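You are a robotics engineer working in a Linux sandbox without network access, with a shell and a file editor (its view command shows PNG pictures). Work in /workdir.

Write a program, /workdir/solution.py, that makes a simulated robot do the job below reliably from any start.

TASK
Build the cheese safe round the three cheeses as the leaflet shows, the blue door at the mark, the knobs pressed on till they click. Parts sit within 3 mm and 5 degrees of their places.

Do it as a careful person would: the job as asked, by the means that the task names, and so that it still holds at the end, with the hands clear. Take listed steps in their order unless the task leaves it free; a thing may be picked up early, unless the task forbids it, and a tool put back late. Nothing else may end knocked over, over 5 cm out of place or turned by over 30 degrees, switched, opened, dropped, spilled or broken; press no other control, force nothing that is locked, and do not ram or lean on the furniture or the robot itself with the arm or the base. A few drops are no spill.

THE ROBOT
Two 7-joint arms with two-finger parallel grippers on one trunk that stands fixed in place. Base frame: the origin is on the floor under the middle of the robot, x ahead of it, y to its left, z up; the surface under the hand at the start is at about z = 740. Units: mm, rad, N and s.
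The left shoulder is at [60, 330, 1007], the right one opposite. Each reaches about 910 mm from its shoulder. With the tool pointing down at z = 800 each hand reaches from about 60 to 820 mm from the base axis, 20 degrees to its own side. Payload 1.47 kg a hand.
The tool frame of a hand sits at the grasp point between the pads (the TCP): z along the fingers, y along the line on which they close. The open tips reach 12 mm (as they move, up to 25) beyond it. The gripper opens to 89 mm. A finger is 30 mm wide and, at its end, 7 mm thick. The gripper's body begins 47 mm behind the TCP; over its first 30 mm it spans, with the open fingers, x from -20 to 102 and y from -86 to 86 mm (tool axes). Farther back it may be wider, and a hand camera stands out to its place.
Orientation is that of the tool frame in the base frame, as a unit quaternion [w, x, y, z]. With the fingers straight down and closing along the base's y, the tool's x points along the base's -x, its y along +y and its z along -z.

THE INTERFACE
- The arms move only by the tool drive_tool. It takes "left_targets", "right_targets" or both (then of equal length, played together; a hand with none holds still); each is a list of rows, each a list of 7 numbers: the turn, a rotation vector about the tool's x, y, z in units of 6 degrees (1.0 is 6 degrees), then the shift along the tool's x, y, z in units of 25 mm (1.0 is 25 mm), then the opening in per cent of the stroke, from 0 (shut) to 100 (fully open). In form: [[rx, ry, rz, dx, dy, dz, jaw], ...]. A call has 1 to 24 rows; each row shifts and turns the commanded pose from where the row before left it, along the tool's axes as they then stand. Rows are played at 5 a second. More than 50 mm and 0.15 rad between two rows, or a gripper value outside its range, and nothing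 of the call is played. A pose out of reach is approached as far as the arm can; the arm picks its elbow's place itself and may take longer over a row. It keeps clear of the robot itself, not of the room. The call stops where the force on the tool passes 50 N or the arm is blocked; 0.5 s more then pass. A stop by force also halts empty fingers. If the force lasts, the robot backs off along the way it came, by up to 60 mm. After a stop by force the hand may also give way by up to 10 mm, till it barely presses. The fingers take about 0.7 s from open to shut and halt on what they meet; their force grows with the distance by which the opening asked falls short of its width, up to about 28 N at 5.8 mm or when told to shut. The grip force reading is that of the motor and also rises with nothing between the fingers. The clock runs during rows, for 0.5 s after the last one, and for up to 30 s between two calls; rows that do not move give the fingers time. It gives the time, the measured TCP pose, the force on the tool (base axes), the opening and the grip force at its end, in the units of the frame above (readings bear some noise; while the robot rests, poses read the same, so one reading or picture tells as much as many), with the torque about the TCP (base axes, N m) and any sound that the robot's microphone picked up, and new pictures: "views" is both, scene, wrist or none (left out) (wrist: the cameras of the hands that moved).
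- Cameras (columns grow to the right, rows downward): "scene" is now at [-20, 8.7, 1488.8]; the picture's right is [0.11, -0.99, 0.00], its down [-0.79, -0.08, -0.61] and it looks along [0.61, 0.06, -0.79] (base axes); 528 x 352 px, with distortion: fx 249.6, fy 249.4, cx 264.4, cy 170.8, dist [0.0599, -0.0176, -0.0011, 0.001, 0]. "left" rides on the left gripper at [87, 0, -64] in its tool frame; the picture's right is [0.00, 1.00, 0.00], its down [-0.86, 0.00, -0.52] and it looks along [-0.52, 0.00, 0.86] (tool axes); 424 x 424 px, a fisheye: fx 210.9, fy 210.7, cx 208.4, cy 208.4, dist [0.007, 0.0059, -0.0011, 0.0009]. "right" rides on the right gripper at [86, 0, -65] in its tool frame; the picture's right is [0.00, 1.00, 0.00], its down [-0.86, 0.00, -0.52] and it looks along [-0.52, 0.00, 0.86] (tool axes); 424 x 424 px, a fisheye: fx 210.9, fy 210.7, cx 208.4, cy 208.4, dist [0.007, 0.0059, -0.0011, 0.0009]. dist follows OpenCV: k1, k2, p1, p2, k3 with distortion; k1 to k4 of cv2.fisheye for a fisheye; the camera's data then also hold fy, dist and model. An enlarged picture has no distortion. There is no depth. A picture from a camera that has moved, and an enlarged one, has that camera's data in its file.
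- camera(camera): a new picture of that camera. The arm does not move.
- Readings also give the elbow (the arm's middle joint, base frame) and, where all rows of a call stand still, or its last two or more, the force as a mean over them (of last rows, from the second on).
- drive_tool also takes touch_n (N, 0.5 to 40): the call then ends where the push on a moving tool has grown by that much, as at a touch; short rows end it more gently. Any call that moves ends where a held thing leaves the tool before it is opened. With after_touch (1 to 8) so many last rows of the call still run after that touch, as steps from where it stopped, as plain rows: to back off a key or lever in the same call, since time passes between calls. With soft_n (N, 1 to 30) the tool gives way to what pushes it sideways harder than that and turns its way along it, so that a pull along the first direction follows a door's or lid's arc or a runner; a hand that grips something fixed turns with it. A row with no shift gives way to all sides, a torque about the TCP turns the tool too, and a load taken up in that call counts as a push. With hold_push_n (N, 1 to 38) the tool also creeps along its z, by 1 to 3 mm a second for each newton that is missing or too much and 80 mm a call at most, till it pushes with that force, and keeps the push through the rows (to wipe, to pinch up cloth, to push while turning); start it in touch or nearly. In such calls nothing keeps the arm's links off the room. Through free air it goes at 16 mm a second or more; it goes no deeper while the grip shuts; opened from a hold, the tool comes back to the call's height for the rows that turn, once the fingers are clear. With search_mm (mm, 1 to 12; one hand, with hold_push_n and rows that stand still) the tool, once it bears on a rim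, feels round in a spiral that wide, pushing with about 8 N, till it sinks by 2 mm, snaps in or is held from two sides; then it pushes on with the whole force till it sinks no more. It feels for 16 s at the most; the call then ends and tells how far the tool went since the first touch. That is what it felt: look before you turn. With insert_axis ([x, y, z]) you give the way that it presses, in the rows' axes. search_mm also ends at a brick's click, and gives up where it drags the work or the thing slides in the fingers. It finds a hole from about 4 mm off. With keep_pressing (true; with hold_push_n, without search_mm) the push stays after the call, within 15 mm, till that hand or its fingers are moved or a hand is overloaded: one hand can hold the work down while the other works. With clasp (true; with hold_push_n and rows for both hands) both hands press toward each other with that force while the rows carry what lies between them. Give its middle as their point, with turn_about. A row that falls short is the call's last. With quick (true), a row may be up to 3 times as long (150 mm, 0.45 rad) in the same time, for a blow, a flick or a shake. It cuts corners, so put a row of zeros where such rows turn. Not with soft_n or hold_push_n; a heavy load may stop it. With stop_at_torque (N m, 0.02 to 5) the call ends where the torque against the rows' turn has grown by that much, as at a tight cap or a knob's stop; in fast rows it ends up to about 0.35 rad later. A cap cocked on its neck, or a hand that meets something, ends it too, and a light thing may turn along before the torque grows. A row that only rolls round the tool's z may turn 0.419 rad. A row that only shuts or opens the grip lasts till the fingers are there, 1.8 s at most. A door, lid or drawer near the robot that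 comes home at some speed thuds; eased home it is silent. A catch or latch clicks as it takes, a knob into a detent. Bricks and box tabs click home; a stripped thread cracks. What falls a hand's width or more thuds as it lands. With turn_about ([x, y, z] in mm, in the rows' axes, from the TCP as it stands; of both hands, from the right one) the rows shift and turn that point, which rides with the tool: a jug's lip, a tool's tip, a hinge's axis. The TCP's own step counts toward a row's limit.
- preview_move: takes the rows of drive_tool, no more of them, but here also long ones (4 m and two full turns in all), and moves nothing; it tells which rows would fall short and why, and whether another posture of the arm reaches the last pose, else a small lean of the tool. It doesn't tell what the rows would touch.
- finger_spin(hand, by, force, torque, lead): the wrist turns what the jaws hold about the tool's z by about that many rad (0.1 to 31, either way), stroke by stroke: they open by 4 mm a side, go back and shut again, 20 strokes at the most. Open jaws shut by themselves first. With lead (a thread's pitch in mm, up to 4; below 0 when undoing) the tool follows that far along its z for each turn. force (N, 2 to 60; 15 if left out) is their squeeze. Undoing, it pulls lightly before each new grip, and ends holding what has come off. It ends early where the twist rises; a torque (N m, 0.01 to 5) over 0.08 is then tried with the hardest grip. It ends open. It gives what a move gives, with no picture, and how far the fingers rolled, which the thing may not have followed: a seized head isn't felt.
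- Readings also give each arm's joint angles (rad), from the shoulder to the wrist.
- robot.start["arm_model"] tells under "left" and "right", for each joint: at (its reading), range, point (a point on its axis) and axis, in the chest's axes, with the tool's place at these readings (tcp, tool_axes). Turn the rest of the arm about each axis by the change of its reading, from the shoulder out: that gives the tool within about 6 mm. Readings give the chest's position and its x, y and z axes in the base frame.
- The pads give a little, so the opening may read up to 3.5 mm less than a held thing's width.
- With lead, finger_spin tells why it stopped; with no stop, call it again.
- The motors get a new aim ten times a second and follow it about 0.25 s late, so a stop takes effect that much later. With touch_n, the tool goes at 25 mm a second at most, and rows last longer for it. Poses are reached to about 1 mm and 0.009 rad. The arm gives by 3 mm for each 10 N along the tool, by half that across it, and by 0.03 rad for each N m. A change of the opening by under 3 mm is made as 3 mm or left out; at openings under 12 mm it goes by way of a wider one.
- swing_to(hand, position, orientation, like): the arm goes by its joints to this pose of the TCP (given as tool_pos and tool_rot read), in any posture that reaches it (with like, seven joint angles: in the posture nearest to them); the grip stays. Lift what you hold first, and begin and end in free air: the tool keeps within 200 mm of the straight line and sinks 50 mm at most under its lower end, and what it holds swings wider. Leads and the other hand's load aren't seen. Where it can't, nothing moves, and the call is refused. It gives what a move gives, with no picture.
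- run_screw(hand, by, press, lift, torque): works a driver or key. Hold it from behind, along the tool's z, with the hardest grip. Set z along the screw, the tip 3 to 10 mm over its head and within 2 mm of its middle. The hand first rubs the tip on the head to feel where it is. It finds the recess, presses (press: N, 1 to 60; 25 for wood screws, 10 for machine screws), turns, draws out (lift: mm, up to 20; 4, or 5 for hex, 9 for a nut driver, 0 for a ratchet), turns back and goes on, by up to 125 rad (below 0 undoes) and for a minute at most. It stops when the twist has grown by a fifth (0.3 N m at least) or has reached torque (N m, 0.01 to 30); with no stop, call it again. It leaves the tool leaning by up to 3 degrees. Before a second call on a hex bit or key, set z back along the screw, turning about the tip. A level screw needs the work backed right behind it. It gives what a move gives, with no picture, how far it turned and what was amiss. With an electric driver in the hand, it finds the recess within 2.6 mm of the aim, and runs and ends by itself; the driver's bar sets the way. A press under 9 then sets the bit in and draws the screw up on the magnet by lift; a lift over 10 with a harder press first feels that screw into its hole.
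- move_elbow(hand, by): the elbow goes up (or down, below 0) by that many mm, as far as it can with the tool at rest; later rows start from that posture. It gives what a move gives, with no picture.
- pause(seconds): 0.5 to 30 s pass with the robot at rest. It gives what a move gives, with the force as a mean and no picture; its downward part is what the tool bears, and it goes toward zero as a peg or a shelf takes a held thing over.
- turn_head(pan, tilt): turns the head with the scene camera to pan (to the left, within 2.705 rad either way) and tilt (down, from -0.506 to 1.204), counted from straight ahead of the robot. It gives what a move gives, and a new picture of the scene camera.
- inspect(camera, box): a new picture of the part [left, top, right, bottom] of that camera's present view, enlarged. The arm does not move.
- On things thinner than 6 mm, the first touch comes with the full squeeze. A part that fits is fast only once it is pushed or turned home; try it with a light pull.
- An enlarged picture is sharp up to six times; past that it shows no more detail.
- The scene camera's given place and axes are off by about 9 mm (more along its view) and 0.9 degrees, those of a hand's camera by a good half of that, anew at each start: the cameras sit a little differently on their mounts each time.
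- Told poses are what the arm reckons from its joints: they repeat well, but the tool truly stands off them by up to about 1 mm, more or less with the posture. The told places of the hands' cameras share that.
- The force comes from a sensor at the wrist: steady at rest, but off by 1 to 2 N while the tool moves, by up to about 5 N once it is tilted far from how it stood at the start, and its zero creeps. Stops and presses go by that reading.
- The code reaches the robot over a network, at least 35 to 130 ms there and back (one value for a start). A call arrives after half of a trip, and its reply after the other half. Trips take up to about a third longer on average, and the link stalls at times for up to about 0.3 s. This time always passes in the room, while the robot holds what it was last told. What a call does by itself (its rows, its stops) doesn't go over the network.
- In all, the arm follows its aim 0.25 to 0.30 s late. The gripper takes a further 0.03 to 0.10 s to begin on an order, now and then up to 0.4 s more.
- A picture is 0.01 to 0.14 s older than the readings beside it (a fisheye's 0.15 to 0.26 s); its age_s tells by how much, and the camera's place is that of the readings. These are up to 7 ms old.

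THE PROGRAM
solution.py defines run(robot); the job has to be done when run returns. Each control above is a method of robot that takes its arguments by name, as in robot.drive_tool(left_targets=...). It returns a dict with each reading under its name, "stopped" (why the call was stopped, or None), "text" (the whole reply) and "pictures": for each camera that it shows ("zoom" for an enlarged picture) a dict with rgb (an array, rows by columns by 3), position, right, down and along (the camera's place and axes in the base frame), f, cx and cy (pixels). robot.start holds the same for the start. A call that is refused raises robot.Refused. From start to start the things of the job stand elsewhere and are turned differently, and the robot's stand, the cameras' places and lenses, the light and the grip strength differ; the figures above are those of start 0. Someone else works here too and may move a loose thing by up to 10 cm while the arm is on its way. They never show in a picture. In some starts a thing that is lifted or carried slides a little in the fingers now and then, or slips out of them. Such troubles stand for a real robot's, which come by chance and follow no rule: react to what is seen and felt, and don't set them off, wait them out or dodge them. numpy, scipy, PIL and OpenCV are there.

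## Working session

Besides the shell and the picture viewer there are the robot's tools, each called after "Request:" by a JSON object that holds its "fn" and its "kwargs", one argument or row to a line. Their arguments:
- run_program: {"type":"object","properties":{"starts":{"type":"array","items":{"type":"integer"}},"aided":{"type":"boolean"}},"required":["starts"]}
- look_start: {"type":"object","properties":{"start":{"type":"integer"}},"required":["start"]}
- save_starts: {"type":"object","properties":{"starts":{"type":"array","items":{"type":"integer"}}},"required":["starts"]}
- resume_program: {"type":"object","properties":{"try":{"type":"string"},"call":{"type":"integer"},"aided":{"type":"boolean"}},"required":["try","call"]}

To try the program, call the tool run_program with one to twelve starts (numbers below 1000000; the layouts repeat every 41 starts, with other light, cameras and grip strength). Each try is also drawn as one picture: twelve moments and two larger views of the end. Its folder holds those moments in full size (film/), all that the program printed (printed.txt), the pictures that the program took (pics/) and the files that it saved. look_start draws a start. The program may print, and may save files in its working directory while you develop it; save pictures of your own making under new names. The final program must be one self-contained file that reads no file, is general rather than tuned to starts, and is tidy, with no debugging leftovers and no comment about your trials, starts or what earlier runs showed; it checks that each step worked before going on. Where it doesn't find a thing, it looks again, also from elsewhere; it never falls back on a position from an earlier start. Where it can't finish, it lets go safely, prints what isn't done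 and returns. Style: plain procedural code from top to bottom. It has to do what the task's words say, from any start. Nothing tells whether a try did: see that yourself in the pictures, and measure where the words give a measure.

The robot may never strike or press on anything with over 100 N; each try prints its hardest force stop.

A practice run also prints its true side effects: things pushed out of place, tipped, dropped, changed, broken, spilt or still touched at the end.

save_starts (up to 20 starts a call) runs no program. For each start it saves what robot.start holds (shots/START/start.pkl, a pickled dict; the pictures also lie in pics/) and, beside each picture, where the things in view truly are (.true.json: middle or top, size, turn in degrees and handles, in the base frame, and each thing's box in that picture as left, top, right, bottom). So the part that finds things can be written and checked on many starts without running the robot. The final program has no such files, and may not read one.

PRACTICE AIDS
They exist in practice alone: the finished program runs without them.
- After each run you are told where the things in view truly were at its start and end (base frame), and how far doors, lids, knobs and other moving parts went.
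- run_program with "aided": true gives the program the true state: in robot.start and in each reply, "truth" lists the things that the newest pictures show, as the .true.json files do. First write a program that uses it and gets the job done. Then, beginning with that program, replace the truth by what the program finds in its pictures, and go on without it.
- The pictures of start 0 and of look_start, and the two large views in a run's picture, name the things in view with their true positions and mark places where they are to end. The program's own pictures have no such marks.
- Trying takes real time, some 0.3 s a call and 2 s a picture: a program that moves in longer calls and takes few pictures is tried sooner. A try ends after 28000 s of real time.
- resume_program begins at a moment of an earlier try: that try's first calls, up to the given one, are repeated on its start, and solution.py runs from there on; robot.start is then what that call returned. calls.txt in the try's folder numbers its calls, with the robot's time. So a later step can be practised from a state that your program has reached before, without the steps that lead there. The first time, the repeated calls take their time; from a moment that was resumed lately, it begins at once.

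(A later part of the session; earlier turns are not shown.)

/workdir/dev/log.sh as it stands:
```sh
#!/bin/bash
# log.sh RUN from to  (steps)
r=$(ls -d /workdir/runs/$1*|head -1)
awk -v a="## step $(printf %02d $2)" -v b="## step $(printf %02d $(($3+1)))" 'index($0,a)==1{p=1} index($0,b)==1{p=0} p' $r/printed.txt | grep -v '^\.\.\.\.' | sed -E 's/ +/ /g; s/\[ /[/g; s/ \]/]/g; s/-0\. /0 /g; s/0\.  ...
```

Request:
{"fn": "run_program", "kwargs": {
  "starts": [32,33,34,35,36,37,38,39,40,15,50,56]
}}

```text
start 32: the program ran to its end; ended at 961 s after 615 calls; force stops 0; side effects: none; picture: runs/049_start32/film.png
truly, at the start (base frame, mm): cheese safe base middle [664.0, 17.0, 757.0], turned 94.0 degrees; small round cheese middle [428.0, -232.0, 758.0], turned 50.0 degrees; small round cheese middle [472.0, -392.0, 758.0], turned 47.0 degrees; small round cheese middle [534.0, -489.0, 758.0], turned 142.0 degrees; grooved post middle [493.0, 414.0, 831.0], turned -79.0 degrees; grooved post middle [505.0, 355.0, 831.0], turned -79.0 degrees; grooved post middle [517.0, 296.0, 831.0], turned 101.0 degrees; grooved post middle [528.0, 237.0, 831.0], turned 11.0 degrees; gauze panel middle [642.0, 305.0, 810.0], turned -106.0 degrees; gauze panel middle [683.0, 293.0, 810.0], turned -106.0 degrees; gauze panel middle [723.0, 282.0, 810.0], turned -106.0 degrees; sliding door panel middle [765.0, 269.0, 829.0], turned -106.0 degrees; cheese safe roof middle [680.0, -238.0, 757.0], turned -176.0 degrees; post knob middle [452.0, 49.0, 750.0], turned 170.0 degrees; post knob middle [406.0, -77.0, 750.0], turned 34.0 degrees; post knob middle [399.0, -1.0, 750.0], turned 13.0 degrees
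truly, at the end (base frame, mm): cheese safe base middle [550.0, 50.0, 757.0], turned 94.0 degrees; small round cheese middle [584.0, 16.0, 788.0], turned 53.0 degrees; small round cheese middle [579.0, 90.0, 788.0], turned 51.0 degrees; small round cheese middle [519.0, 48.0, 788.0], turned 131.0 degrees; grooved post middle [634.0, -24.0, 837.0], turned 95.0 degrees; grooved post middle [624.0, 136.0, 837.0], turned -178.0 degrees; grooved post middle [464.0, 125.0, 837.0], turned -86.0 degrees; grooved post middle [475.0, -34.0, 837.0], turned 4.0 degrees; gauze panel middle [554.0, -29.0, 834.0], turned 4.0 degrees; gauze panel middle [469.0, 46.0, 834.0], turned -86.0 degrees; sliding door panel middle [629.0, 56.0, 853.0], turned 94.0 degrees; cheese safe roof middle [550.0, 50.0, 917.0], turned 94.0 degrees; post knob middle [471.0, -39.0, 921.0], turned 135.0 degrees; post knob middle [628.0, 140.0, 921.0], turned 56.0 degrees; post knob middle [460.0, 129.0, 921.0], turned 3.0 degrees; post knob middle [639.0, -28.0, 921.0], turned 95.0 degrees
.......................................................................................................................................................................................................................................................................................................................................................................................................................
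.......................................................................................................................................................................................................................................................................................................................................................................................................................................................................................................................................................................................................................................................................................................................................................................................................................................................................................................................................................................................................................................
.......................................................................................................................................................................................................................................................................................................................................................................................................................................................................................................................................................................................................................................................................................................................................................................................................................................................................................................................................................................................................................................
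== end 960.5 real 1778 fitted 16 troubles [(342, 'the panel does not go down its grooves')]

start 33: the program ran to its end; ended at 851 s after 551 calls; force stops 0; side effects: none; picture: runs/049_start33/film.png
truly, at the start (base frame, mm): cheese safe base middle [599.0, 110.0, 757.0], turned -168.0 degrees; small round cheese middle [403.0, -11.0, 758.0], turned -94.0 degrees; small round cheese middle [367.0, -168.0, 758.0], turned 62.0 degrees; small round cheese middle [380.0, -359.0, 758.0], turned -84.0 degrees; grooved post middle [466.0, 572.0, 831.0], turned -91.0 degrees; grooved post middle [465.0, 512.0, 831.0], turned -91.0 degrees; grooved post middle [465.0, 452.0, 831.0], turned 89.0 degrees; grooved post middle [464.0, 392.0, 831.0], turned -1.0 degrees; gauze panel middle [584.0, 416.0, 810.0], turned -119.0 degrees; gauze panel middle [621.0, 396.0, 810.0], turned -119.0 degrees; gauze panel middle [658.0, 376.0, 810.0], turned -119.0 degrees; sliding door panel middle [697.0, 355.0, 829.0], turned -119.0 degrees; cheese safe roof middle [588.0, -231.0, 757.0], turned -140.0 degrees; post knob middle [414.0, 233.0, 750.0], turned -57.0 degrees; post knob middle [377.0, 180.0, 750.0], turned 7.0 degrees; post knob middle [389.0, 114.0, 750.0], turned 137.0 degrees
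truly, at the end (base frame, mm): cheese safe base middle [529.0, 60.0, 757.0], turned -135.0 degrees; small round cheese middle [534.0, 109.0, 788.0], turned -25.0 degrees; small round cheese middle [483.0, 57.0, 788.0], turned 32.0 degrees; grooved post middle [643.0, 60.0, 837.0], turned 135.0 degrees; grooved post middle [529.0, 173.0, 837.0], turned -134.0 degrees; grooved post middle [416.0, 60.0, 837.0], turned -45.0 degrees; grooved post middle [529.0, -53.0, 837.0], turned 45.0 degrees; gauze panel middle [587.0, 4.0, 834.0], turned -135.0 degrees; gauze panel middle [473.0, 3.0, 834.0], turned 135.0 degrees; sliding door panel middle [472.0, 116.0, 853.0], turned -135.0 degrees; cheese safe roof middle [529.0, 60.0, 917.0], turned -135.0 degrees; post knob middle [648.0, 60.0, 921.0], turned -61.0 degrees; post knob middle [410.0, 60.0, 921.0], turned 9.0 degrees; post knob middle [529.0, 179.0, 921.0], turned 123.0 degrees; post knob middle [529.0, -59.0, 921.0], turned 15.0 degrees; post holder middle [465.0, 482.0, 752.0], turned -91.0 degrees
................................................................................................................................................................................................................................................................................................................................................................................................................................
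.......................................................................................................................................................................................................................................................................................................................................................................................................................................................................................................................................................................................................................................................................................................................................................................................................................................................................................................................................................................................................................................
.......................................................................................................................................................................................................................................................................................................................................................................................................................................................................................................................................................................................................................................................................................................................................................................................................................................................................................................................................................................................................................................
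== end 851.0 real 1632 fitted 16 troubles [(63, 'the cheese is not where it was')]

start 34: the program ran to its end; ended at 281 s after 129 calls; force stops 0; side effects: none; picture: runs/049_start34/film.png
truly, at the start (base frame, mm): cheese safe base middle [780.0, -2.0, 757.0], turned -77.0 degrees; small round cheese middle [564.0, -227.0, 758.0], turned 56.0 degrees; small round cheese middle [564.0, -319.0, 758.0], turned -74.0 degrees; small round cheese middle [650.0, -570.0, 758.0], turned -8.0 degrees; grooved post middle [554.0, 361.0, 831.0], turned -79.0 degrees; grooved post middle [565.0, 302.0, 831.0], turned -79.0 degrees; grooved post middle [577.0, 243.0, 831.0], turned 101.0 degrees; grooved post middle [588.0, 184.0, 831.0], turned 11.0 degrees; gauze panel middle [701.0, 254.0, 810.0], turned -65.0 degrees; gauze panel middle [739.0, 272.0, 810.0], turned -65.0 degrees; gauze panel middle [777.0, 290.0, 810.0], turned -65.0 degrees; sliding door panel middle [817.0, 308.0, 829.0], turned -65.0 degrees; cheese safe roof middle [758.0, -338.0, 757.0], turned 103.0 degrees; post knob middle [569.0, 35.0, 750.0], turned -7.0 degrees; post knob middle [612.0, 31.0, 750.0], turned -105.0 degrees; post knob middle [601.0, -122.0, 750.0], turned -44.0 degrees
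truly, at the end (base frame, mm): cheese safe base middle [780.0, -2.0, 757.0], turned -77.0 degrees; small round cheese middle [564.0, -227.0, 758.0], turned 56.0 degrees; small round cheese middle [564.0, -319.0, 758.0], turned -74.0 degrees; small round cheese middle [650.0, -570.0, 758.0], turned -8.0 degrees; grooved post middle [554.0, 361.0, 831.0], turned -79.0 degrees; grooved post middle [565.0, 302.0, 831.0], turned -79.0 degrees; grooved post middle [577.0, 243.0, 831.0], turned 101.0 degrees; grooved post middle [588.0, 184.0, 831.0], turned 11.0 degrees; gauze panel middle [701.0, 254.0, 810.0], turned -65.0 degrees; gauze panel middle [739.0, 272.0, 810.0], turned -65.0 degrees; gauze panel middle [777.0, 290.0, 810.0], turned -65.0 degrees; sliding door panel middle [817.0, 308.0, 829.0], turned -65.0 degrees; cheese safe roof middle [758.0, -338.0, 757.0], turned 103.0 degrees; post knob middle [599.0, -181.0, 750.0], turned 9.0 degrees; post knob middle [612.0, -493.0, 750.0], turned -104.0 degrees; post knob middle [599.0, -431.0, 750.0], turned -44.0 degrees
..................................................................................................................................
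.......................................................................................................................................................................................................................................................................................................................................................................................................................................................................................................................................................................................................................................................................................................................................................................................................................................................................................................................................................................................................................................
.......................................................................................................................................................................................................................................................................................................................................................................................................................................................................................................................................................................................................................................................................................................................................................................................................................................................................................................................................................................................................................................
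== end 281.3 real 623 fitted 0 troubles [(55, 'no hand can slide the base'), (64, 'no hand can slide the base'), (73, 'no hand can slide the base'), (82, 'no hand can slide the base'), (91, 'no hand can slide the base'), (100, 'no hand can slide the base'), (109, 'no hand can slide the base'), (118, 'no hand can slide the base'), (127, 'no hand can slide the base')]

start 35: the program ran to its end; ended at 1103 s after 705 calls; force stops 0; side effects: none; picture: runs/049_start35/film.png
truly, at the start (base frame, mm): cheese safe base middle [674.0, -117.0, 757.0], turned -99.0 degrees; small round cheese middle [458.0, -288.0, 758.0], turned 6.0 degrees; small round cheese middle [461.0, -366.0, 758.0], turned -93.0 degrees; small round cheese middle [468.0, -441.0, 758.0], turned -174.0 degrees; grooved post middle [498.0, 258.0, 831.0], turned -86.0 degrees; grooved post middle [502.0, 199.0, 831.0], turned -86.0 degrees; grooved post middle [506.0, 139.0, 831.0], turned 94.0 degrees; grooved post middle [510.0, 79.0, 831.0], turned 4.0 degrees; gauze panel middle [622.0, 138.0, 810.0], turned -90.0 degrees; gauze panel middle [664.0, 138.0, 810.0], turned -90.0 degrees; gauze panel middle [706.0, 138.0, 810.0], turned -90.0 degrees; sliding door panel middle [750.0, 138.0, 829.0], turned -90.0 degrees; cheese safe roof middle [635.0, -394.0, 757.0], turned -173.0 degrees; post knob middle [504.0, -140.0, 750.0], turned 99.0 degrees; post knob middle [482.0, -22.0, 750.0], turned 70.0 degrees; post knob middle [461.0, -155.0, 750.0], turned 41.0 degrees
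truly, at the end (base frame, mm): cheese safe base middle [528.0, -90.0, 757.0], turned -90.0 degrees; small round cheese middle [560.0, -88.0, 788.0], turned 6.0 degrees; small round cheese middle [497.0, -126.0, 788.0], turned -92.0 degrees; small round cheese middle [497.0, -53.0, 788.0], turned -129.0 degrees; grooved post middle [447.0, -10.0, 837.0], turned -90.0 degrees; grooved post middle [448.0, -170.0, 837.0], turned 0.0 degrees; grooved post middle [609.0, -169.0, 837.0], turned 90.0 degrees; gauze panel middle [529.0, -170.0, 834.0], turned 0.0 degrees; sliding door panel middle [448.0, -91.0, 853.0], turned -90.0 degrees; cheese safe roof middle [527.0, -90.0, 917.0], turned -90.0 degrees; post knob middle [444.0, -174.0, 921.0], turned -173.0 degrees; post knob middle [443.0, -6.0, 921.0], turned 111.0 degrees; post knob middle [611.0, -5.0, 921.0], turned 8.0 degrees; post knob middle [613.0, -173.0, 921.0], turned -117.0 degrees
..................................................................................................................................................................................................................................................................................................................................................
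.......................................................................................................................................................................................................................................................................................................................................................................................................................................................................................................................................................................................................................................................................................................................................................................................................................................................................................................................................................................................................................................
.......................................................................................................................................................................................................................................................................................................................................................................................................................................................................................................................................................................................................................................................................................................................................................................................................................................................................................................................................................................................................................................
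== end 1103.4 real 1971 fitted 16 troubles [(65, 'the knob slipped out of the fingers'), (90, 'the knob is not where it was'), (617, 'the knob does not click')]

start 36: the program ran to its end; ended at 1022 s after 636 calls; force stops 0; side effects: none; picture: runs/049_start36/film.png
truly, at the start (base frame, mm): cheese safe base middle [680.0, 20.0, 757.0], turned -78.0 degrees; small round cheese middle [673.0, -193.0, 758.0], turned 117.0 degrees; small round cheese middle [518.0, -155.0, 758.0], turned -160.0 degrees; small round cheese middle [508.0, -265.0, 758.0], turned -117.0 degrees; grooved post middle [458.0, 432.0, 831.0], turned -86.0 degrees; grooved post middle [462.0, 372.0, 831.0], turned -86.0 degrees; grooved post middle [466.0, 312.0, 831.0], turned 94.0 degrees; grooved post middle [470.0, 252.0, 831.0], turned 4.0 degrees; gauze panel middle [573.0, 293.0, 810.0], turned -96.0 degrees; gauze panel middle [614.0, 288.0, 810.0], turned -96.0 degrees; gauze panel middle [656.0, 284.0, 810.0], turned -96.0 degrees; sliding door panel middle [700.0, 279.0, 829.0], turned -96.0 degrees; cheese safe roof middle [757.0, -390.0, 757.0], turned 74.0 degrees; post knob middle [495.0, 81.0, 750.0], turned 47.0 degrees; post knob middle [476.0, 39.0, 750.0], turned -125.0 degrees; post knob middle [510.0, -87.0, 750.0], turned -124.0 degrees
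truly, at the end (base frame, mm): cheese safe base middle [529.0, 51.0, 757.0], turned -89.0 degrees; small round cheese middle [499.0, 14.0, 788.0], turned 118.0 degrees; small round cheese middle [562.0, 52.0, 788.0], turned -160.0 degrees; small round cheese middle [499.0, 86.0, 788.0], turned -162.0 degrees; grooved post middle [611.0, -29.0, 837.0], turned 91.0 degrees; grooved post middle [448.0, 130.0, 837.0], turned -89.0 degrees; grooved post middle [451.0, -30.0, 837.0], turned 1.0 degrees; gauze panel middle [610.0, 51.0, 834.0], turned -90.0 degrees; gauze panel middle [531.0, -29.0, 834.0], turned 1.0 degrees; gauze panel middle [529.0, 131.0, 834.0], turned -180.0 degrees; sliding door panel middle [449.0, 50.0, 853.0], turned -89.0 degrees; cheese safe roof middle [529.0, 51.0, 917.0], turned -90.0 degrees; post knob middle [447.0, -34.0, 921.0], turned 48.0 degrees; post knob middle [613.0, 135.0, 921.0], turned -124.0 degrees; post knob middle [615.0, -33.0, 921.0], turned -167.0 degrees; post knob middle [444.0, 134.0, 921.0], turned -167.0 degrees
.........................................................................................................................................................................................................................................................................................................................................................................................
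.......................................................................................................................................................................................................................................................................................................................................................................................................................................................................................................................................................................................................................................................................................................................................................................................................................................................................................................................................................................................................................................
.......................................................................................................................................................................................................................................................................................................................................................................................................................................................................................................................................................................................................................................................................................................................................................................................................................................................................................................................................................................................................................................
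== end 1022.3 real 1909 fitted 16 troubles [(551, 'the door is not where it was'), (567, 'the door is not where it was')]

start 37: the program ran to its end; ended at 900 s after 590 calls; force stops 0; side effects: none; picture: runs/049_start37/film.png
truly, at the start (base frame, mm): cheese safe base middle [702.0, -141.0, 757.0], turned 123.0 degrees; small round cheese middle [473.0, -270.0, 758.0], turned 22.0 degrees; small round cheese middle [492.0, -372.0, 758.0], turned 99.0 degrees; small round cheese middle [467.0, -484.0, 758.0], turned 3.0 degrees; grooved post middle [482.0, 324.0, 831.0], turned -81.0 degrees; grooved post middle [492.0, 264.0, 831.0], turned -81.0 degrees; grooved post middle [502.0, 205.0, 831.0], turned 99.0 degrees; grooved post middle [511.0, 146.0, 831.0], turned 9.0 degrees; gauze panel middle [650.0, 196.0, 810.0], turned -102.0 degrees; gauze panel middle [691.0, 188.0, 810.0], turned -102.0 degrees; gauze panel middle [732.0, 179.0, 810.0], turned -102.0 degrees; sliding door panel middle [775.0, 170.0, 829.0], turned -102.0 degrees; cheese safe roof middle [689.0, -507.0, 757.0], turned -32.0 degrees; post knob middle [527.0, -52.0, 750.0], turned 154.0 degrees; post knob middle [524.0, -116.0, 750.0], turned -135.0 degrees; post knob middle [471.0, -122.0, 750.0], turned -62.0 degrees
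truly, at the end (base frame, mm): cheese safe base middle [530.0, -31.0, 757.0], turned 90.0 degrees; small round cheese middle [562.0, -67.0, 788.0], turned 22.0 degrees; small round cheese middle [563.0, 7.0, 788.0], turned 128.0 degrees; small round cheese middle [500.0, -30.0, 788.0], turned -12.0 degrees; grooved post middle [611.0, 49.0, 837.0], turned 179.0 degrees; grooved post middle [451.0, 50.0, 837.0], turned -90.0 degrees; grooved post middle [449.0, -110.0, 837.0], turned -1.0 degrees; grooved post middle [609.0, -111.0, 837.0], turned 91.0 degrees; gauze panel middle [530.0, -111.0, 834.0], turned 0.0 degrees; gauze panel middle [531.0, 50.0, 834.0], turned 180.0 degrees; gauze panel middle [450.0, -30.0, 834.0], turned 90.0 degrees; sliding door panel middle [610.0, -30.0, 853.0], turned -91.0 degrees; cheese safe roof middle [530.0, -30.0, 917.0], turned 90.0 degrees; post knob middle [445.0, -114.0, 921.0], turned 163.0 degrees; post knob middle [447.0, 54.0, 921.0], turned -129.0 degrees; post knob middle [615.0, 53.0, 921.0], turned -63.0 degrees
....................................................................................................................................................................................................................................................................................................................................................................................................................................................................
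.......................................................................................................................................................................................................................................................................................................................................................................................................................................................................................................................................................................................................................................................................................................................................................................................................................................................................................................................................................................................................................................
.......................................................................................................................................................................................................................................................................................................................................................................................................................................................................................................................................................................................................................................................................................................................................................................................................................................................................................................................................................................................................................................
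== end 900.4 real 1684 fitted 16 troubles None

start 38: the program ran to its end; ended at 923 s after 599 calls; force stops 0; side effects: none; picture: runs/049_start38/film.png
truly, at the start (base frame, mm): cheese safe base middle [593.0, 29.0, 757.0], turned -82.0 degrees; small round cheese middle [363.0, -177.0, 758.0], turned -24.0 degrees; small round cheese middle [417.0, -267.0, 758.0], turned -11.0 degrees; small round cheese middle [411.0, -368.0, 758.0], turned -15.0 degrees; grooved post middle [379.0, 437.0, 831.0], turned -93.0 degrees; grooved post middle [377.0, 377.0, 831.0], turned -93.0 degrees; grooved post middle [374.0, 317.0, 831.0], turned 87.0 degrees; grooved post middle [371.0, 257.0, 831.0], turned -3.0 degrees; gauze panel middle [484.0, 412.0, 810.0], turned -115.0 degrees; gauze panel middle [522.0, 394.0, 810.0], turned -115.0 degrees; gauze panel middle [559.0, 376.0, 810.0], turned -115.0 degrees; sliding door panel middle [599.0, 358.0, 829.0], turned -115.0 degrees; cheese safe roof middle [595.0, -245.0, 757.0], turned 171.0 degrees; post knob middle [580.0, 217.0, 750.0], turned -82.0 degrees; post knob middle [392.0, 93.0, 750.0], turned -50.0 degrees; post knob middle [371.0, 35.0, 750.0], turned 170.0 degrees
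truly, at the end (base frame, mm): cheese safe base middle [509.0, 20.0, 757.0], turned -90.0 degrees; small round cheese middle [541.0, 21.0, 788.0], turned -24.0 degrees; small round cheese middle [478.0, -15.0, 788.0], turned -12.0 degrees; small round cheese middle [477.0, 57.0, 788.0], turned 45.0 degrees; grooved post middle [588.0, -61.0, 837.0], turned 90.0 degrees; grooved post middle [429.0, 101.0, 837.0], turned -91.0 degrees; grooved post middle [428.0, -59.0, 837.0], turned 0.0 degrees; gauze panel middle [589.0, 20.0, 834.0], turned -91.0 degrees; gauze panel middle [508.0, -60.0, 834.0], turned 180.0 degrees; gauze panel middle [509.0, 101.0, 834.0], turned 180.0 degrees; sliding door panel middle [429.0, 20.0, 853.0], turned 89.0 degrees; cheese safe roof middle [508.0, 20.0, 917.0], turned -90.0 degrees; post knob middle [425.0, 105.0, 921.0], turned -104.0 degrees; post knob middle [424.0, -63.0, 921.0], turned -55.0 degrees; post knob middle [592.0, -64.0, 921.0], turned 80.0 degrees; post knob middle [594.0, 104.0, 921.0], turned 27.0 degrees
....................................................................................................................................................................................................................................................................................................................................................................................................................................................................
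.......................................................................................................................................................................................................................................................................................................................................................................................................................................................................................................................................................................................................................................................................................................................................................................................................................................................................................................................................................................................................................................
.......................................................................................................................................................................................................................................................................................................................................................................................................................................................................................................................................................................................................................................................................................................................................................................................................................................................................................................................................................................................................................................
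== end 923.0 real 1704 fitted 16 troubles None

start 39: the program ran to its end; ended at 860 s after 549 calls; force stops 0; side effects: none; picture: runs/049_start39/film.png
truly, at the start (base frame, mm): cheese safe base middle [565.0, 87.0, 757.0], turned 86.0 degrees; small round cheese middle [303.0, -154.0, 758.0], turned 74.0 degrees; small round cheese middle [376.0, -220.0, 758.0], turned 177.0 degrees; small round cheese middle [478.0, -376.0, 758.0], turned 23.0 degrees; grooved post middle [317.0, 494.0, 831.0], turned -74.0 degrees; grooved post middle [333.0, 436.0, 831.0], turned -74.0 degrees; grooved post middle [350.0, 379.0, 831.0], turned 106.0 degrees; grooved post middle [366.0, 321.0, 831.0], turned 16.0 degrees; gauze panel middle [548.0, 331.0, 810.0], turned -94.0 degrees; gauze panel middle [590.0, 328.0, 810.0], turned -94.0 degrees; gauze panel middle [632.0, 325.0, 810.0], turned -94.0 degrees; sliding door panel middle [676.0, 322.0, 829.0], turned -94.0 degrees; cheese safe roof middle [544.0, -195.0, 757.0], turned 170.0 degrees; post knob middle [292.0, 200.0, 750.0], turned -163.0 degrees; post knob middle [377.0, 116.0, 750.0], turned -69.0 degrees; post knob middle [336.0, 60.0, 750.0], turned -114.0 degrees
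truly, at the end (base frame, mm): cheese safe base middle [532.0, 99.0, 757.0], turned 86.0 degrees; small round cheese middle [561.0, 62.0, 788.0], turned 69.0 degrees; small round cheese middle [567.0, 134.0, 788.0], turned 173.0 degrees; small round cheese middle [501.0, 103.0, 788.0], turned 4.0 degrees; grooved post middle [606.0, 13.0, 837.0], turned 86.0 degrees; grooved post middle [459.0, 185.0, 837.0], turned -94.0 degrees; grooved post middle [447.0, 25.0, 837.0], turned -4.0 degrees; gauze panel middle [526.0, 19.0, 834.0], turned 176.0 degrees; gauze panel middle [453.0, 104.0, 834.0], turned -94.0 degrees; sliding door panel middle [612.0, 92.0, 853.0], turned -94.0 degrees; cheese safe roof middle [533.0, 99.0, 917.0], turned 86.0 degrees; post knob middle [622.0, 177.0, 921.0], turned -169.0 degrees; post knob middle [455.0, 189.0, 921.0], turned -5.0 degrees; post knob middle [442.0, 21.0, 921.0], turned -113.0 degrees; post knob middle [610.0, 9.0, 921.0], turned -163.0 degrees; post holder middle [341.0, 407.0, 752.0], turned -74.0 degrees
....................................................................................................................................................................................................................................................................................................................................................................................................................................................................
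.......................................................................................................................................................................................................................................................................................................................................................................................................................................................................................................................................................................................................................................................................................................................................................................................................................................................................................................................................................................................................................................
.......................................................................................................................................................................................................................................................................................................................................................................................................................................................................................................................................................................................................................................................................................................................................................................................................................................................................................................................................................................................................................................
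== end 860.1 real 1648 fitted 16 troubles None

start 40: the program ran to its end; ended at 975 s after 635 calls; force stops 0; side effects: none; picture: runs/049_start40/film.png
truly, at the start (base frame, mm): cheese safe base middle [672.0, -23.0, 757.0], turned 177.0 degrees; small round cheese middle [534.0, -238.0, 758.0], turned 36.0 degrees; small round cheese middle [448.0, -285.0, 758.0], turned 53.0 degrees; small round cheese middle [550.0, -345.0, 758.0], turned 22.0 degrees; grooved post middle [516.0, 477.0, 831.0], turned -84.0 degrees; grooved post middle [522.0, 417.0, 831.0], turned -84.0 degrees; grooved post middle [528.0, 357.0, 831.0], turned 96.0 degrees; grooved post middle [535.0, 298.0, 831.0], turned 6.0 degrees; gauze panel middle [676.0, 261.0, 810.0], turned -110.0 degrees; gauze panel middle [715.0, 246.0, 810.0], turned -110.0 degrees; gauze panel middle [755.0, 232.0, 810.0], turned -110.0 degrees; sliding door panel middle [796.0, 217.0, 829.0], turned -110.0 degrees; cheese safe roof middle [808.0, -316.0, 757.0], turned 115.0 degrees; post knob middle [436.0, 145.0, 750.0], turned 47.0 degrees; post knob middle [475.0, 58.0, 750.0], turned -93.0 degrees; post knob middle [498.0, -24.0, 750.0], turned 45.0 degrees
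truly, at the end (base frame, mm): cheese safe base middle [530.0, 42.0, 757.0], turned -180.0 degrees; small round cheese middle [530.0, 11.0, 788.0], turned 37.0 degrees; small round cheese middle [567.0, 74.0, 788.0], turned 53.0 degrees; small round cheese middle [494.0, 74.0, 788.0], turned -23.0 degrees; grooved post middle [610.0, -38.0, 837.0], turned 92.0 degrees; grooved post middle [610.0, 123.0, 838.0], turned -180.0 degrees; grooved post middle [449.0, 122.0, 837.0], turned -90.0 degrees; grooved post middle [450.0, -39.0, 837.0], turned 0.0 degrees; gauze panel middle [610.0, 42.0, 834.0], turned -90.0 degrees; gauze panel middle [531.0, -38.0, 834.0], turned 0.0 degrees; gauze panel middle [450.0, 42.0, 834.0], turned -90.0 degrees; sliding door panel middle [530.0, 123.0, 853.0], turned -180.0 degrees; cheese safe roof middle [530.0, 42.0, 917.0], turned -180.0 degrees; post knob middle [614.0, 127.0, 921.0], turned 42.0 degrees; post knob middle [445.0, 126.0, 921.0], turned -99.0 degrees; post knob middle [446.0, -43.0, 921.0], turned 27.0 degrees
...................................................................................................................................................................................................................................................................................................................................................
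.......................................................................................................................................................................................................................................................................................................................................................................................................................................................................................................................................................................................................................................................................................................................................................................................................................................................................................................................................................................................................................................
.......................................................................................................................................................................................................................................................................................................................................................................................................................................................................................................................................................................................................................................................................................................................................................................................................................................................................................................................................................................................................................................
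== end 974.7 real 1793 fitted 16 troubles [(525, 'the door is not where it was'), (541, 'the door is not where it was'), (557, 'the door is not where it was')]

start 15: the program ran to its end; ended at 993 s after 585 calls; force stops 0; side effects: none; picture: runs/049_start15/film.png
truly, at the start (base frame, mm): cheese safe base middle [636.0, 17.0, 757.0], turned -78.0 degrees; small round cheese middle [406.0, -188.0, 758.0], turned 128.0 degrees; small round cheese middle [413.0, -325.0, 758.0], turned 91.0 degrees; small round cheese middle [366.0, -429.0, 758.0], turned -128.0 degrees; grooved post middle [467.0, 396.0, 831.0], turned -97.0 degrees; grooved post middle [460.0, 337.0, 831.0], turned -97.0 degrees; grooved post middle [453.0, 277.0, 831.0], turned 83.0 degrees; grooved post middle [446.0, 217.0, 831.0], turned -7.0 degrees; gauze panel middle [558.0, 303.0, 810.0], turned -97.0 degrees; gauze panel middle [600.0, 298.0, 810.0], turned -97.0 degrees; gauze panel middle [641.0, 292.0, 810.0], turned -97.0 degrees; sliding door panel middle [685.0, 287.0, 829.0], turned -97.0 degrees; cheese safe roof middle [590.0, -313.0, 757.0], turned 4.0 degrees; post knob middle [450.0, 15.0, 750.0], turned 146.0 degrees; post knob middle [477.0, 125.0, 750.0], turned -62.0 degrees; post knob middle [408.0, 98.0, 750.0], turned 148.0 degrees
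truly, at the end (base frame, mm): cheese safe base middle [531.0, 30.0, 757.0], turned -78.0 degrees; small round cheese middle [563.0, 36.0, 788.0], turned 125.0 degrees; small round cheese middle [509.0, -12.0, 788.0], turned 88.0 degrees; small round cheese middle [493.0, 58.0, 788.0], turned -175.0 degrees; grooved post middle [626.0, -32.0, 837.0], turned 101.0 degrees; grooved post middle [436.0, 92.0, 837.0], turned -78.0 degrees; grooved post middle [469.0, -65.0, 838.0], turned 12.0 degrees; gauze panel middle [610.0, 46.0, 834.0], turned -78.0 degrees; gauze panel middle [548.0, -49.0, 834.0], turned 12.0 degrees; sliding door panel middle [453.0, 13.0, 853.0], turned 102.0 degrees; cheese safe roof middle [530.0, 29.0, 917.0], turned -78.0 degrees; post knob middle [596.0, 130.0, 921.0], turned -167.0 degrees; post knob middle [431.0, 95.0, 921.0], turned -64.0 degrees; post knob middle [630.0, -36.0, 921.0], turned 121.0 degrees; post knob middle [466.0, -70.0, 921.0], turned -4.0 degrees; post holder middle [456.0, 307.0, 752.0], turned -97.0 degrees
....................................................................................................................................................................................................................................................................................................................................................................................................................................................................
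.......................................................................................................................................................................................................................................................................................................................................................................................................................................................................................................................................................................................................................................................................................................................................................................................................................................................................................................................................................................................................................................
.......................................................................................................................................................................................................................................................................................................................................................................................................................................................................................................................................................................................................................................................................................................................................................................................................................................................................................................................................................................................................................................
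== end 992.9 real 1792 fitted 16 troubles None

start 50: the program ran to its end; ended at 1048 s after 664 calls; force stops 0; side effects: none; picture: runs/049_start50/film.png
truly, at the start (base frame, mm): cheese safe base middle [733.0, -3.0, 757.0], turned 41.0 degrees; small round cheese middle [462.0, -101.0, 758.0], turned -40.0 degrees; small round cheese middle [541.0, -326.0, 758.0], turned -147.0 degrees; small round cheese middle [654.0, -511.0, 758.0], turned -124.0 degrees; grooved post middle [561.0, 382.0, 831.0], turned -96.0 degrees; grooved post middle [554.0, 323.0, 831.0], turned -96.0 degrees; grooved post middle [547.0, 263.0, 831.0], turned 84.0 degrees; grooved post middle [540.0, 203.0, 831.0], turned -6.0 degrees; gauze panel middle [656.0, 321.0, 810.0], turned -108.0 degrees; gauze panel middle [696.0, 308.0, 810.0], turned -108.0 degrees; gauze panel middle [736.0, 295.0, 810.0], turned -108.0 degrees; sliding door panel middle [778.0, 281.0, 829.0], turned -108.0 degrees; cheese safe roof middle [729.0, -335.0, 757.0], turned -5.0 degrees; post knob middle [493.0, -36.0, 750.0], turned -147.0 degrees; post knob middle [512.0, 132.0, 750.0], turned 36.0 degrees; post knob middle [554.0, 39.0, 750.0], turned 16.0 degrees
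truly, at the end (base frame, mm): cheese safe base middle [610.0, 10.0, 757.0], turned 75.0 degrees; small round cheese middle [651.0, 37.0, 788.0], turned -54.0 degrees; small round cheese middle [631.0, -33.0, 788.0], turned -147.0 degrees; small round cheese middle [580.0, 18.0, 788.0], turned -154.0 degrees; grooved post middle [554.0, 109.0, 837.0], turned -105.0 degrees; grooved post middle [709.0, 67.0, 837.0], turned 165.0 degrees; grooved post middle [512.0, -46.0, 837.0], turned -15.0 degrees; grooved post middle [667.0, -88.0, 837.0], turned 75.0 degrees; gauze panel middle [590.0, -66.0, 834.0], turned -15.0 degrees; gauze panel middle [632.0, 88.0, 834.0], turned 165.0 degrees; gauze panel middle [534.0, 31.0, 834.0], turned -105.0 degrees; sliding door panel middle [688.0, -11.0, 853.0], turned -105.0 degrees; cheese safe roof middle [611.0, 10.0, 917.0], turned 75.0 degrees; post knob middle [507.0, -49.0, 921.0], turned -147.0 degrees; post knob middle [714.0, 70.0, 921.0], turned -23.0 degrees; post knob middle [551.0, 113.0, 921.0], turned 15.0 degrees
..................................................................................................................................................................................................................................................................................................................................................................................
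.......................................................................................................................................................................................................................................................................................................................................................................................................................................................................................................................................................................................................................................................................................................................................................................................................................................................................................................................................................................................................................................
.......................................................................................................................................................................................................................................................................................................................................................................................................................................................................................................................................................................................................................................................................................................................................................................................................................................................................................................................................................................................................................................
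== end 1048.2 real 1929 fitted 16 troubles [(472, 'the roof slipped out of the fingers'), (593, 'the door is not where it was')]

start 56: the program ran to its end; ended at 1238 s after 781 calls; force stops 0; side effects: none; picture: runs/049_start56/film.png
truly, at the start (base frame, mm): cheese safe base middle [636.0, 17.0, 757.0], turned -78.0 degrees; small round cheese middle [406.0, -188.0, 758.0], turned 128.0 degrees; small round cheese middle [413.0, -325.0, 758.0], turned 91.0 degrees; small round cheese middle [366.0, -429.0, 758.0], turned -128.0 degrees; grooved post middle [467.0, 396.0, 831.0], turned -97.0 degrees; grooved post middle [460.0, 337.0, 831.0], turned -97.0 degrees; grooved post middle [453.0, 277.0, 831.0], turned 83.0 degrees; grooved post middle [446.0, 217.0, 831.0], turned -7.0 degrees; gauze panel middle [558.0, 303.0, 810.0], turned -97.0 degrees; gauze panel middle [600.0, 298.0, 810.0], turned -97.0 degrees; gauze panel middle [641.0, 292.0, 810.0], turned -97.0 degrees; sliding door panel middle [685.0, 287.0, 829.0], turned -97.0 degrees; cheese safe roof middle [590.0, -313.0, 757.0], turned 4.0 degrees; post knob middle [450.0, 15.0, 750.0], turned 146.0 degrees; post knob middle [477.0, 125.0, 750.0], turned -62.0 degrees; post knob middle [408.0, 98.0, 750.0], turned 148.0 degrees
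truly, at the end (base frame, mm): cheese safe base middle [529.0, 29.0, 757.0], turned -78.0 degrees; small round cheese middle [561.0, 35.0, 788.0], turned 125.0 degrees; small round cheese middle [507.0, -12.0, 788.0], turned 88.0 degrees; small round cheese middle [492.0, 58.0, 788.0], turned -176.0 degrees; grooved post middle [624.0, -33.0, 837.0], turned 102.0 degrees; grooved post middle [434.0, 91.0, 837.0], turned -79.0 degrees; grooved post middle [467.0, -65.0, 837.0], turned 12.0 degrees; gauze panel middle [608.0, 45.0, 834.0], turned -78.0 degrees; gauze panel middle [546.0, -49.0, 834.0], turned 12.0 degrees; sliding door panel middle [450.0, 12.0, 853.0], turned 102.0 degrees; cheese safe roof middle [529.0, 29.0, 917.0], turned -78.0 degrees; post knob middle [595.0, 129.0, 921.0], turned 175.0 degrees; post knob middle [629.0, -36.0, 921.0], turned -123.0 degrees; post knob middle [430.0, 94.0, 921.0], turned 152.0 degrees; post knob middle [463.0, -70.0, 921.0], turned 51.0 degrees; post holder middle [456.0, 307.0, 752.0], turned -97.0 degrees
.......................................................................................................................................................................................................................................................................................................................
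.......................................................................................................................................................................................................................................................................................................................................................................................................................................................................................................................................................................................................................................................................................................................................................................................................................................................................................................................................................................................................................................
.......................................................................................................................................................................................................................................................................................................................................................................................................................................................................................................................................................................................................................................................................................................................................................................................................................................................................................................................................................................................................................................
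== end 1237.5 real 2313 fitted 16 troubles [(425, 'the panel does not go down its grooves'), (466, 'the panel does not go down its grooves'), (634, 'the knob slipped out of the fingers')]
```

```bash
cd /workdir; W=200 dev/log.sh 049_start34 1 2 | grep -v "fit#" | head -40; cat dev/p2.py
```

```text
## step 01 find_kit
 [21] adjust t=36.3 ['right', 0.0] -> True pos [668.6 -52.4 985.1] F [0 0.3 0.2] w 88.9 g 0.1 [-4.82 3.89 -2.05 0.27 -0.7 0.1] [780.63 -0.93] -76.76
 [21] adjust t=36.3 ['scene', 1.0] -> True [-1.59 6.86 -5.89 0.07 -0.7 -1.2] [780.63 -0.93] -76.76
 [21] adjust t=36.3 ['scene', 1.0] -> True [-1.57 6.88 -5.89 0.07 -0.7 -1.2] [780.63 -0.93] -76.76
== 01: call 21 t=36.3 real 158 q [0.08 0.96 0.92]
base 780.6,-0.9,-76.8 | roof 760.2,-336.5,103.3 | post rack 569.6,272.8,-78.7 | post 1 552.0,361.0,-78.7 | post 2 563.7,302.2,-78.7 | post 3 575.4,243.3,-78.7 | post 4 587.2,184.5,-78.7 | panel rack 7
## step 02 place_base
 site [600 10.] from [780.63 -0.93] turn -13 strain [34.44] ['knob 1', 'knob 3', 'knob 4']
 [21] grasp cost 1.4 right knob 1 at [612. 30 740.] tilt 0
 [27] set_jaw t=71.0 ['right', 17.0] -> pos [613.5 31.6 767.] F [-0.2 -0.1 0.1] w 18.5 g 18.4 
 [32] set_jaw t=81.5 ['right', 42.0] -> pos [613.4 -493. 766.8] F [0.2 0.2 -0.1] w 41.6 g 0.0 
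 [33] grasp cost 1.3 right knob 3 at [600 -123. 740.] tilt 0
 [39] set_jaw t=91.7 ['right', 17.0] -> pos [601.8 -121.8 767.4] F [-0.1 0.2 0.2] w 18.7 g 18.5 
 [43] set_jaw t=99.3 ['right', 42.0] -> pos [599.5 -430.9 767.1] F [0 0.1 0.3] w 42.1 g 0.1 
 [44] grasp cost 3.2 right knob 4 at [567. 36. 740.] tilt 0
 [50] set_jaw t=110.2 ['right', 17.0] -> pos [569.1 35.9 767.7] F [-0.2 0.2 0.2] w 18.7 g 18.5 
 [54] set_jaw t=117.0 ['right', 42.0] -> pos [600 -179.9 767.4] F [0.1 0.5 0.3] w 42.1 g 0.0 
!! [55] t=118.2 TROUBLE ('no hand can slide the base',) in slide_base < place_base < persist < persist < build < run
 site [600 10.] from [780.63 -0.93] turn -13 strain [34.44] []
!! [64] t=126.4 TROUBLE ('no hand can slide the base',) in slide_base < place_base < persist < persist < build < run
 site [600 10.] from [780.63 -0.93] turn -13 strain [34.44] []
!! [73] t=142.1 TROUBLE ('no hand can slide the base',) in slide_base < place_base < persist < persist < build < run
 site [600 10.] from [780.63 -0.93] turn -13 strain [34.44] []
!! [82] t=163.9 TROUBLE ('no hand can slide the base',) in slide_base < place_base < persist < persist < build < run
 site [600 10.] from [780.63 -0.93] turn -13 strain [34.44] []
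!! [91] t=186.0 TROUBLE ('no hand can slide the base',) in slide_base < place_base < persist < persist < build < run
 site [600 10.] from [780.63 -0.93] turn -13 strain [34.44] []
!! [100] t=202.2 TROUBLE ('no hand can slide the base',) in slide_base < place_base < persist < persist < build < run
 site [600 10.] from [780.63 -0.93] turn -13 strain [34.44] []
!! [109] t=224.5 TROUBLE ('no hand can slide the base',) in slide_base < place_base < persist < persist < build < run
 site [600 10.] from [780.63 -0.93] turn -13 strain [34.44] []
!! [118] t=247.3 TROUBLE ('no hand can slide the base',) in slide_base < place_base < persist < persist < build < run
 site [600 10.] from [780.63 -0.93] turn -13 strain [34.44] []
!! [127] t=263.6 TROUBLE ('no hand can slide the base',) in slide_base < place_base < persist < persist < build < run
Stopped because no hand can slide the base. Not done: cheese 1, cheese 2, cheese 3, post 1, post 2, post 3, post 4, panel 1, panel 2, panel 3, roof, knob 1, knob 2, knob 3, knob 4, door.
base 780.6,-0.9,-76.8 | roof 760.2,-336.5,103.3 | post rack 569.6,272.8,-78.7 | post 1 552.0,361.0,-78.7 | post 2 563.7,302.2,-78.7 | post 3 575.4,243.3,-78.7 | post 4 587.2,184.5,-78.7 | panel rack 7
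== end 281.3 real 623 fitted 0 troubles [(55, 'no hand can slide the base'), (64, 'no hand can slide the base'), (73, 'no hand can slide the base'), (82, 'no hand can slide the base'), (91, 'no hand c
# offline planner over known layouts, optionally perturbed; reports any part without a grasp
exec(open('/workdir/dev/off.py').read())
link['now']={}; link['at work']='right'
def parkall():
  for h in SHOULDER:
    P=park_pose(h); link['now'][h+'_tool_pos']=P[:3,3]; link['now'][h+'_tool_rot']=np.roll(Rotation.from_matrix(P[:3,:3]).as_quat(),1); link['now'][h+'_gripper_width']=88
parkall()
L=pickle.load(open('/workdir/dev/layouts.pkl','rb'))
def desc(c,h,n,pose):
    if h is None: return 'NONE'
    g=inv(things[n])@pose
    return f"{c:.0f}"+(h[0] if h not in HANDS[kind_of(n)][:1] else '')+('E' if by_ends(n,g) else '')+('X' if kind_of(n)=='panel' and abs(g[0,3])>20 else '')
def plan(tag):
    link['at work']='right'; t=time.time()
    b=things['base']; path=choose_site(); t=time.time()-t; site=path[-1]; bl=in_the_way(path)
    g=sliding_grip(path) if len(path)>1 else (0,None,None)
    out=f"{tag} site {site[:2,3].round()} yaw {yaw_of(site):.0f} turn {wrap(yaw_of(site)-yaw_of(b)):.0f} strain {site_strain(site[None])[0]:.1f} slide {g[0]:.1f} {g[1]} {g[2]} blk {len(bl)} {t:.0f}s |"
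    for n in bl: things[n]=free_place('right',n,things[n],path)
    things['base']=site
    for names in (CHEESES,POSTS,PANELS,['roof'],KNOBS,['door']):
        kind=kind_of(names[0]); todo=list(names); out+=' '+kind[:2]+':'
        for p in sorted(PLACES[kind],key=lambda place:-apart(site@place,frame(*SHOULDER['left']))):
            if kind=='post':
                keepp={n:things[n] for n in todo}; rs=[]
                for q in (0,90,180,270):
                    for n in todo: things[n]=keepp[n]@frame(yaw=q)
                    r=choose_grasp(todo,site@p,HANDS[kind]); rs.append((r[0],desc(*r),r))
                things.update(keepp); _,d,r=max(rs,key=lambda x:x[0]); out+=' '+d
            else:
                r=choose_grasp(todo,site@p,HANDS[kind]); out+=' '+desc(*r)
            n=r[2] or todo[0]; todo.remove(n); things[n]=site@p; seat[n]='base'; fitted.append(n); link['at work']=r[1] or link['at work']
    print(out,flush=True)
if __name__=='__main__':
  for s in (map(int,sys.argv[1:]) if sys.argv[1:] else sorted(L)):
    things.clear(); seat.clear(); fitted.clear(); things.update(L[s][0]); seat.update(L[s][1]); link['edge']=L[s][2]
    plan(s)
```

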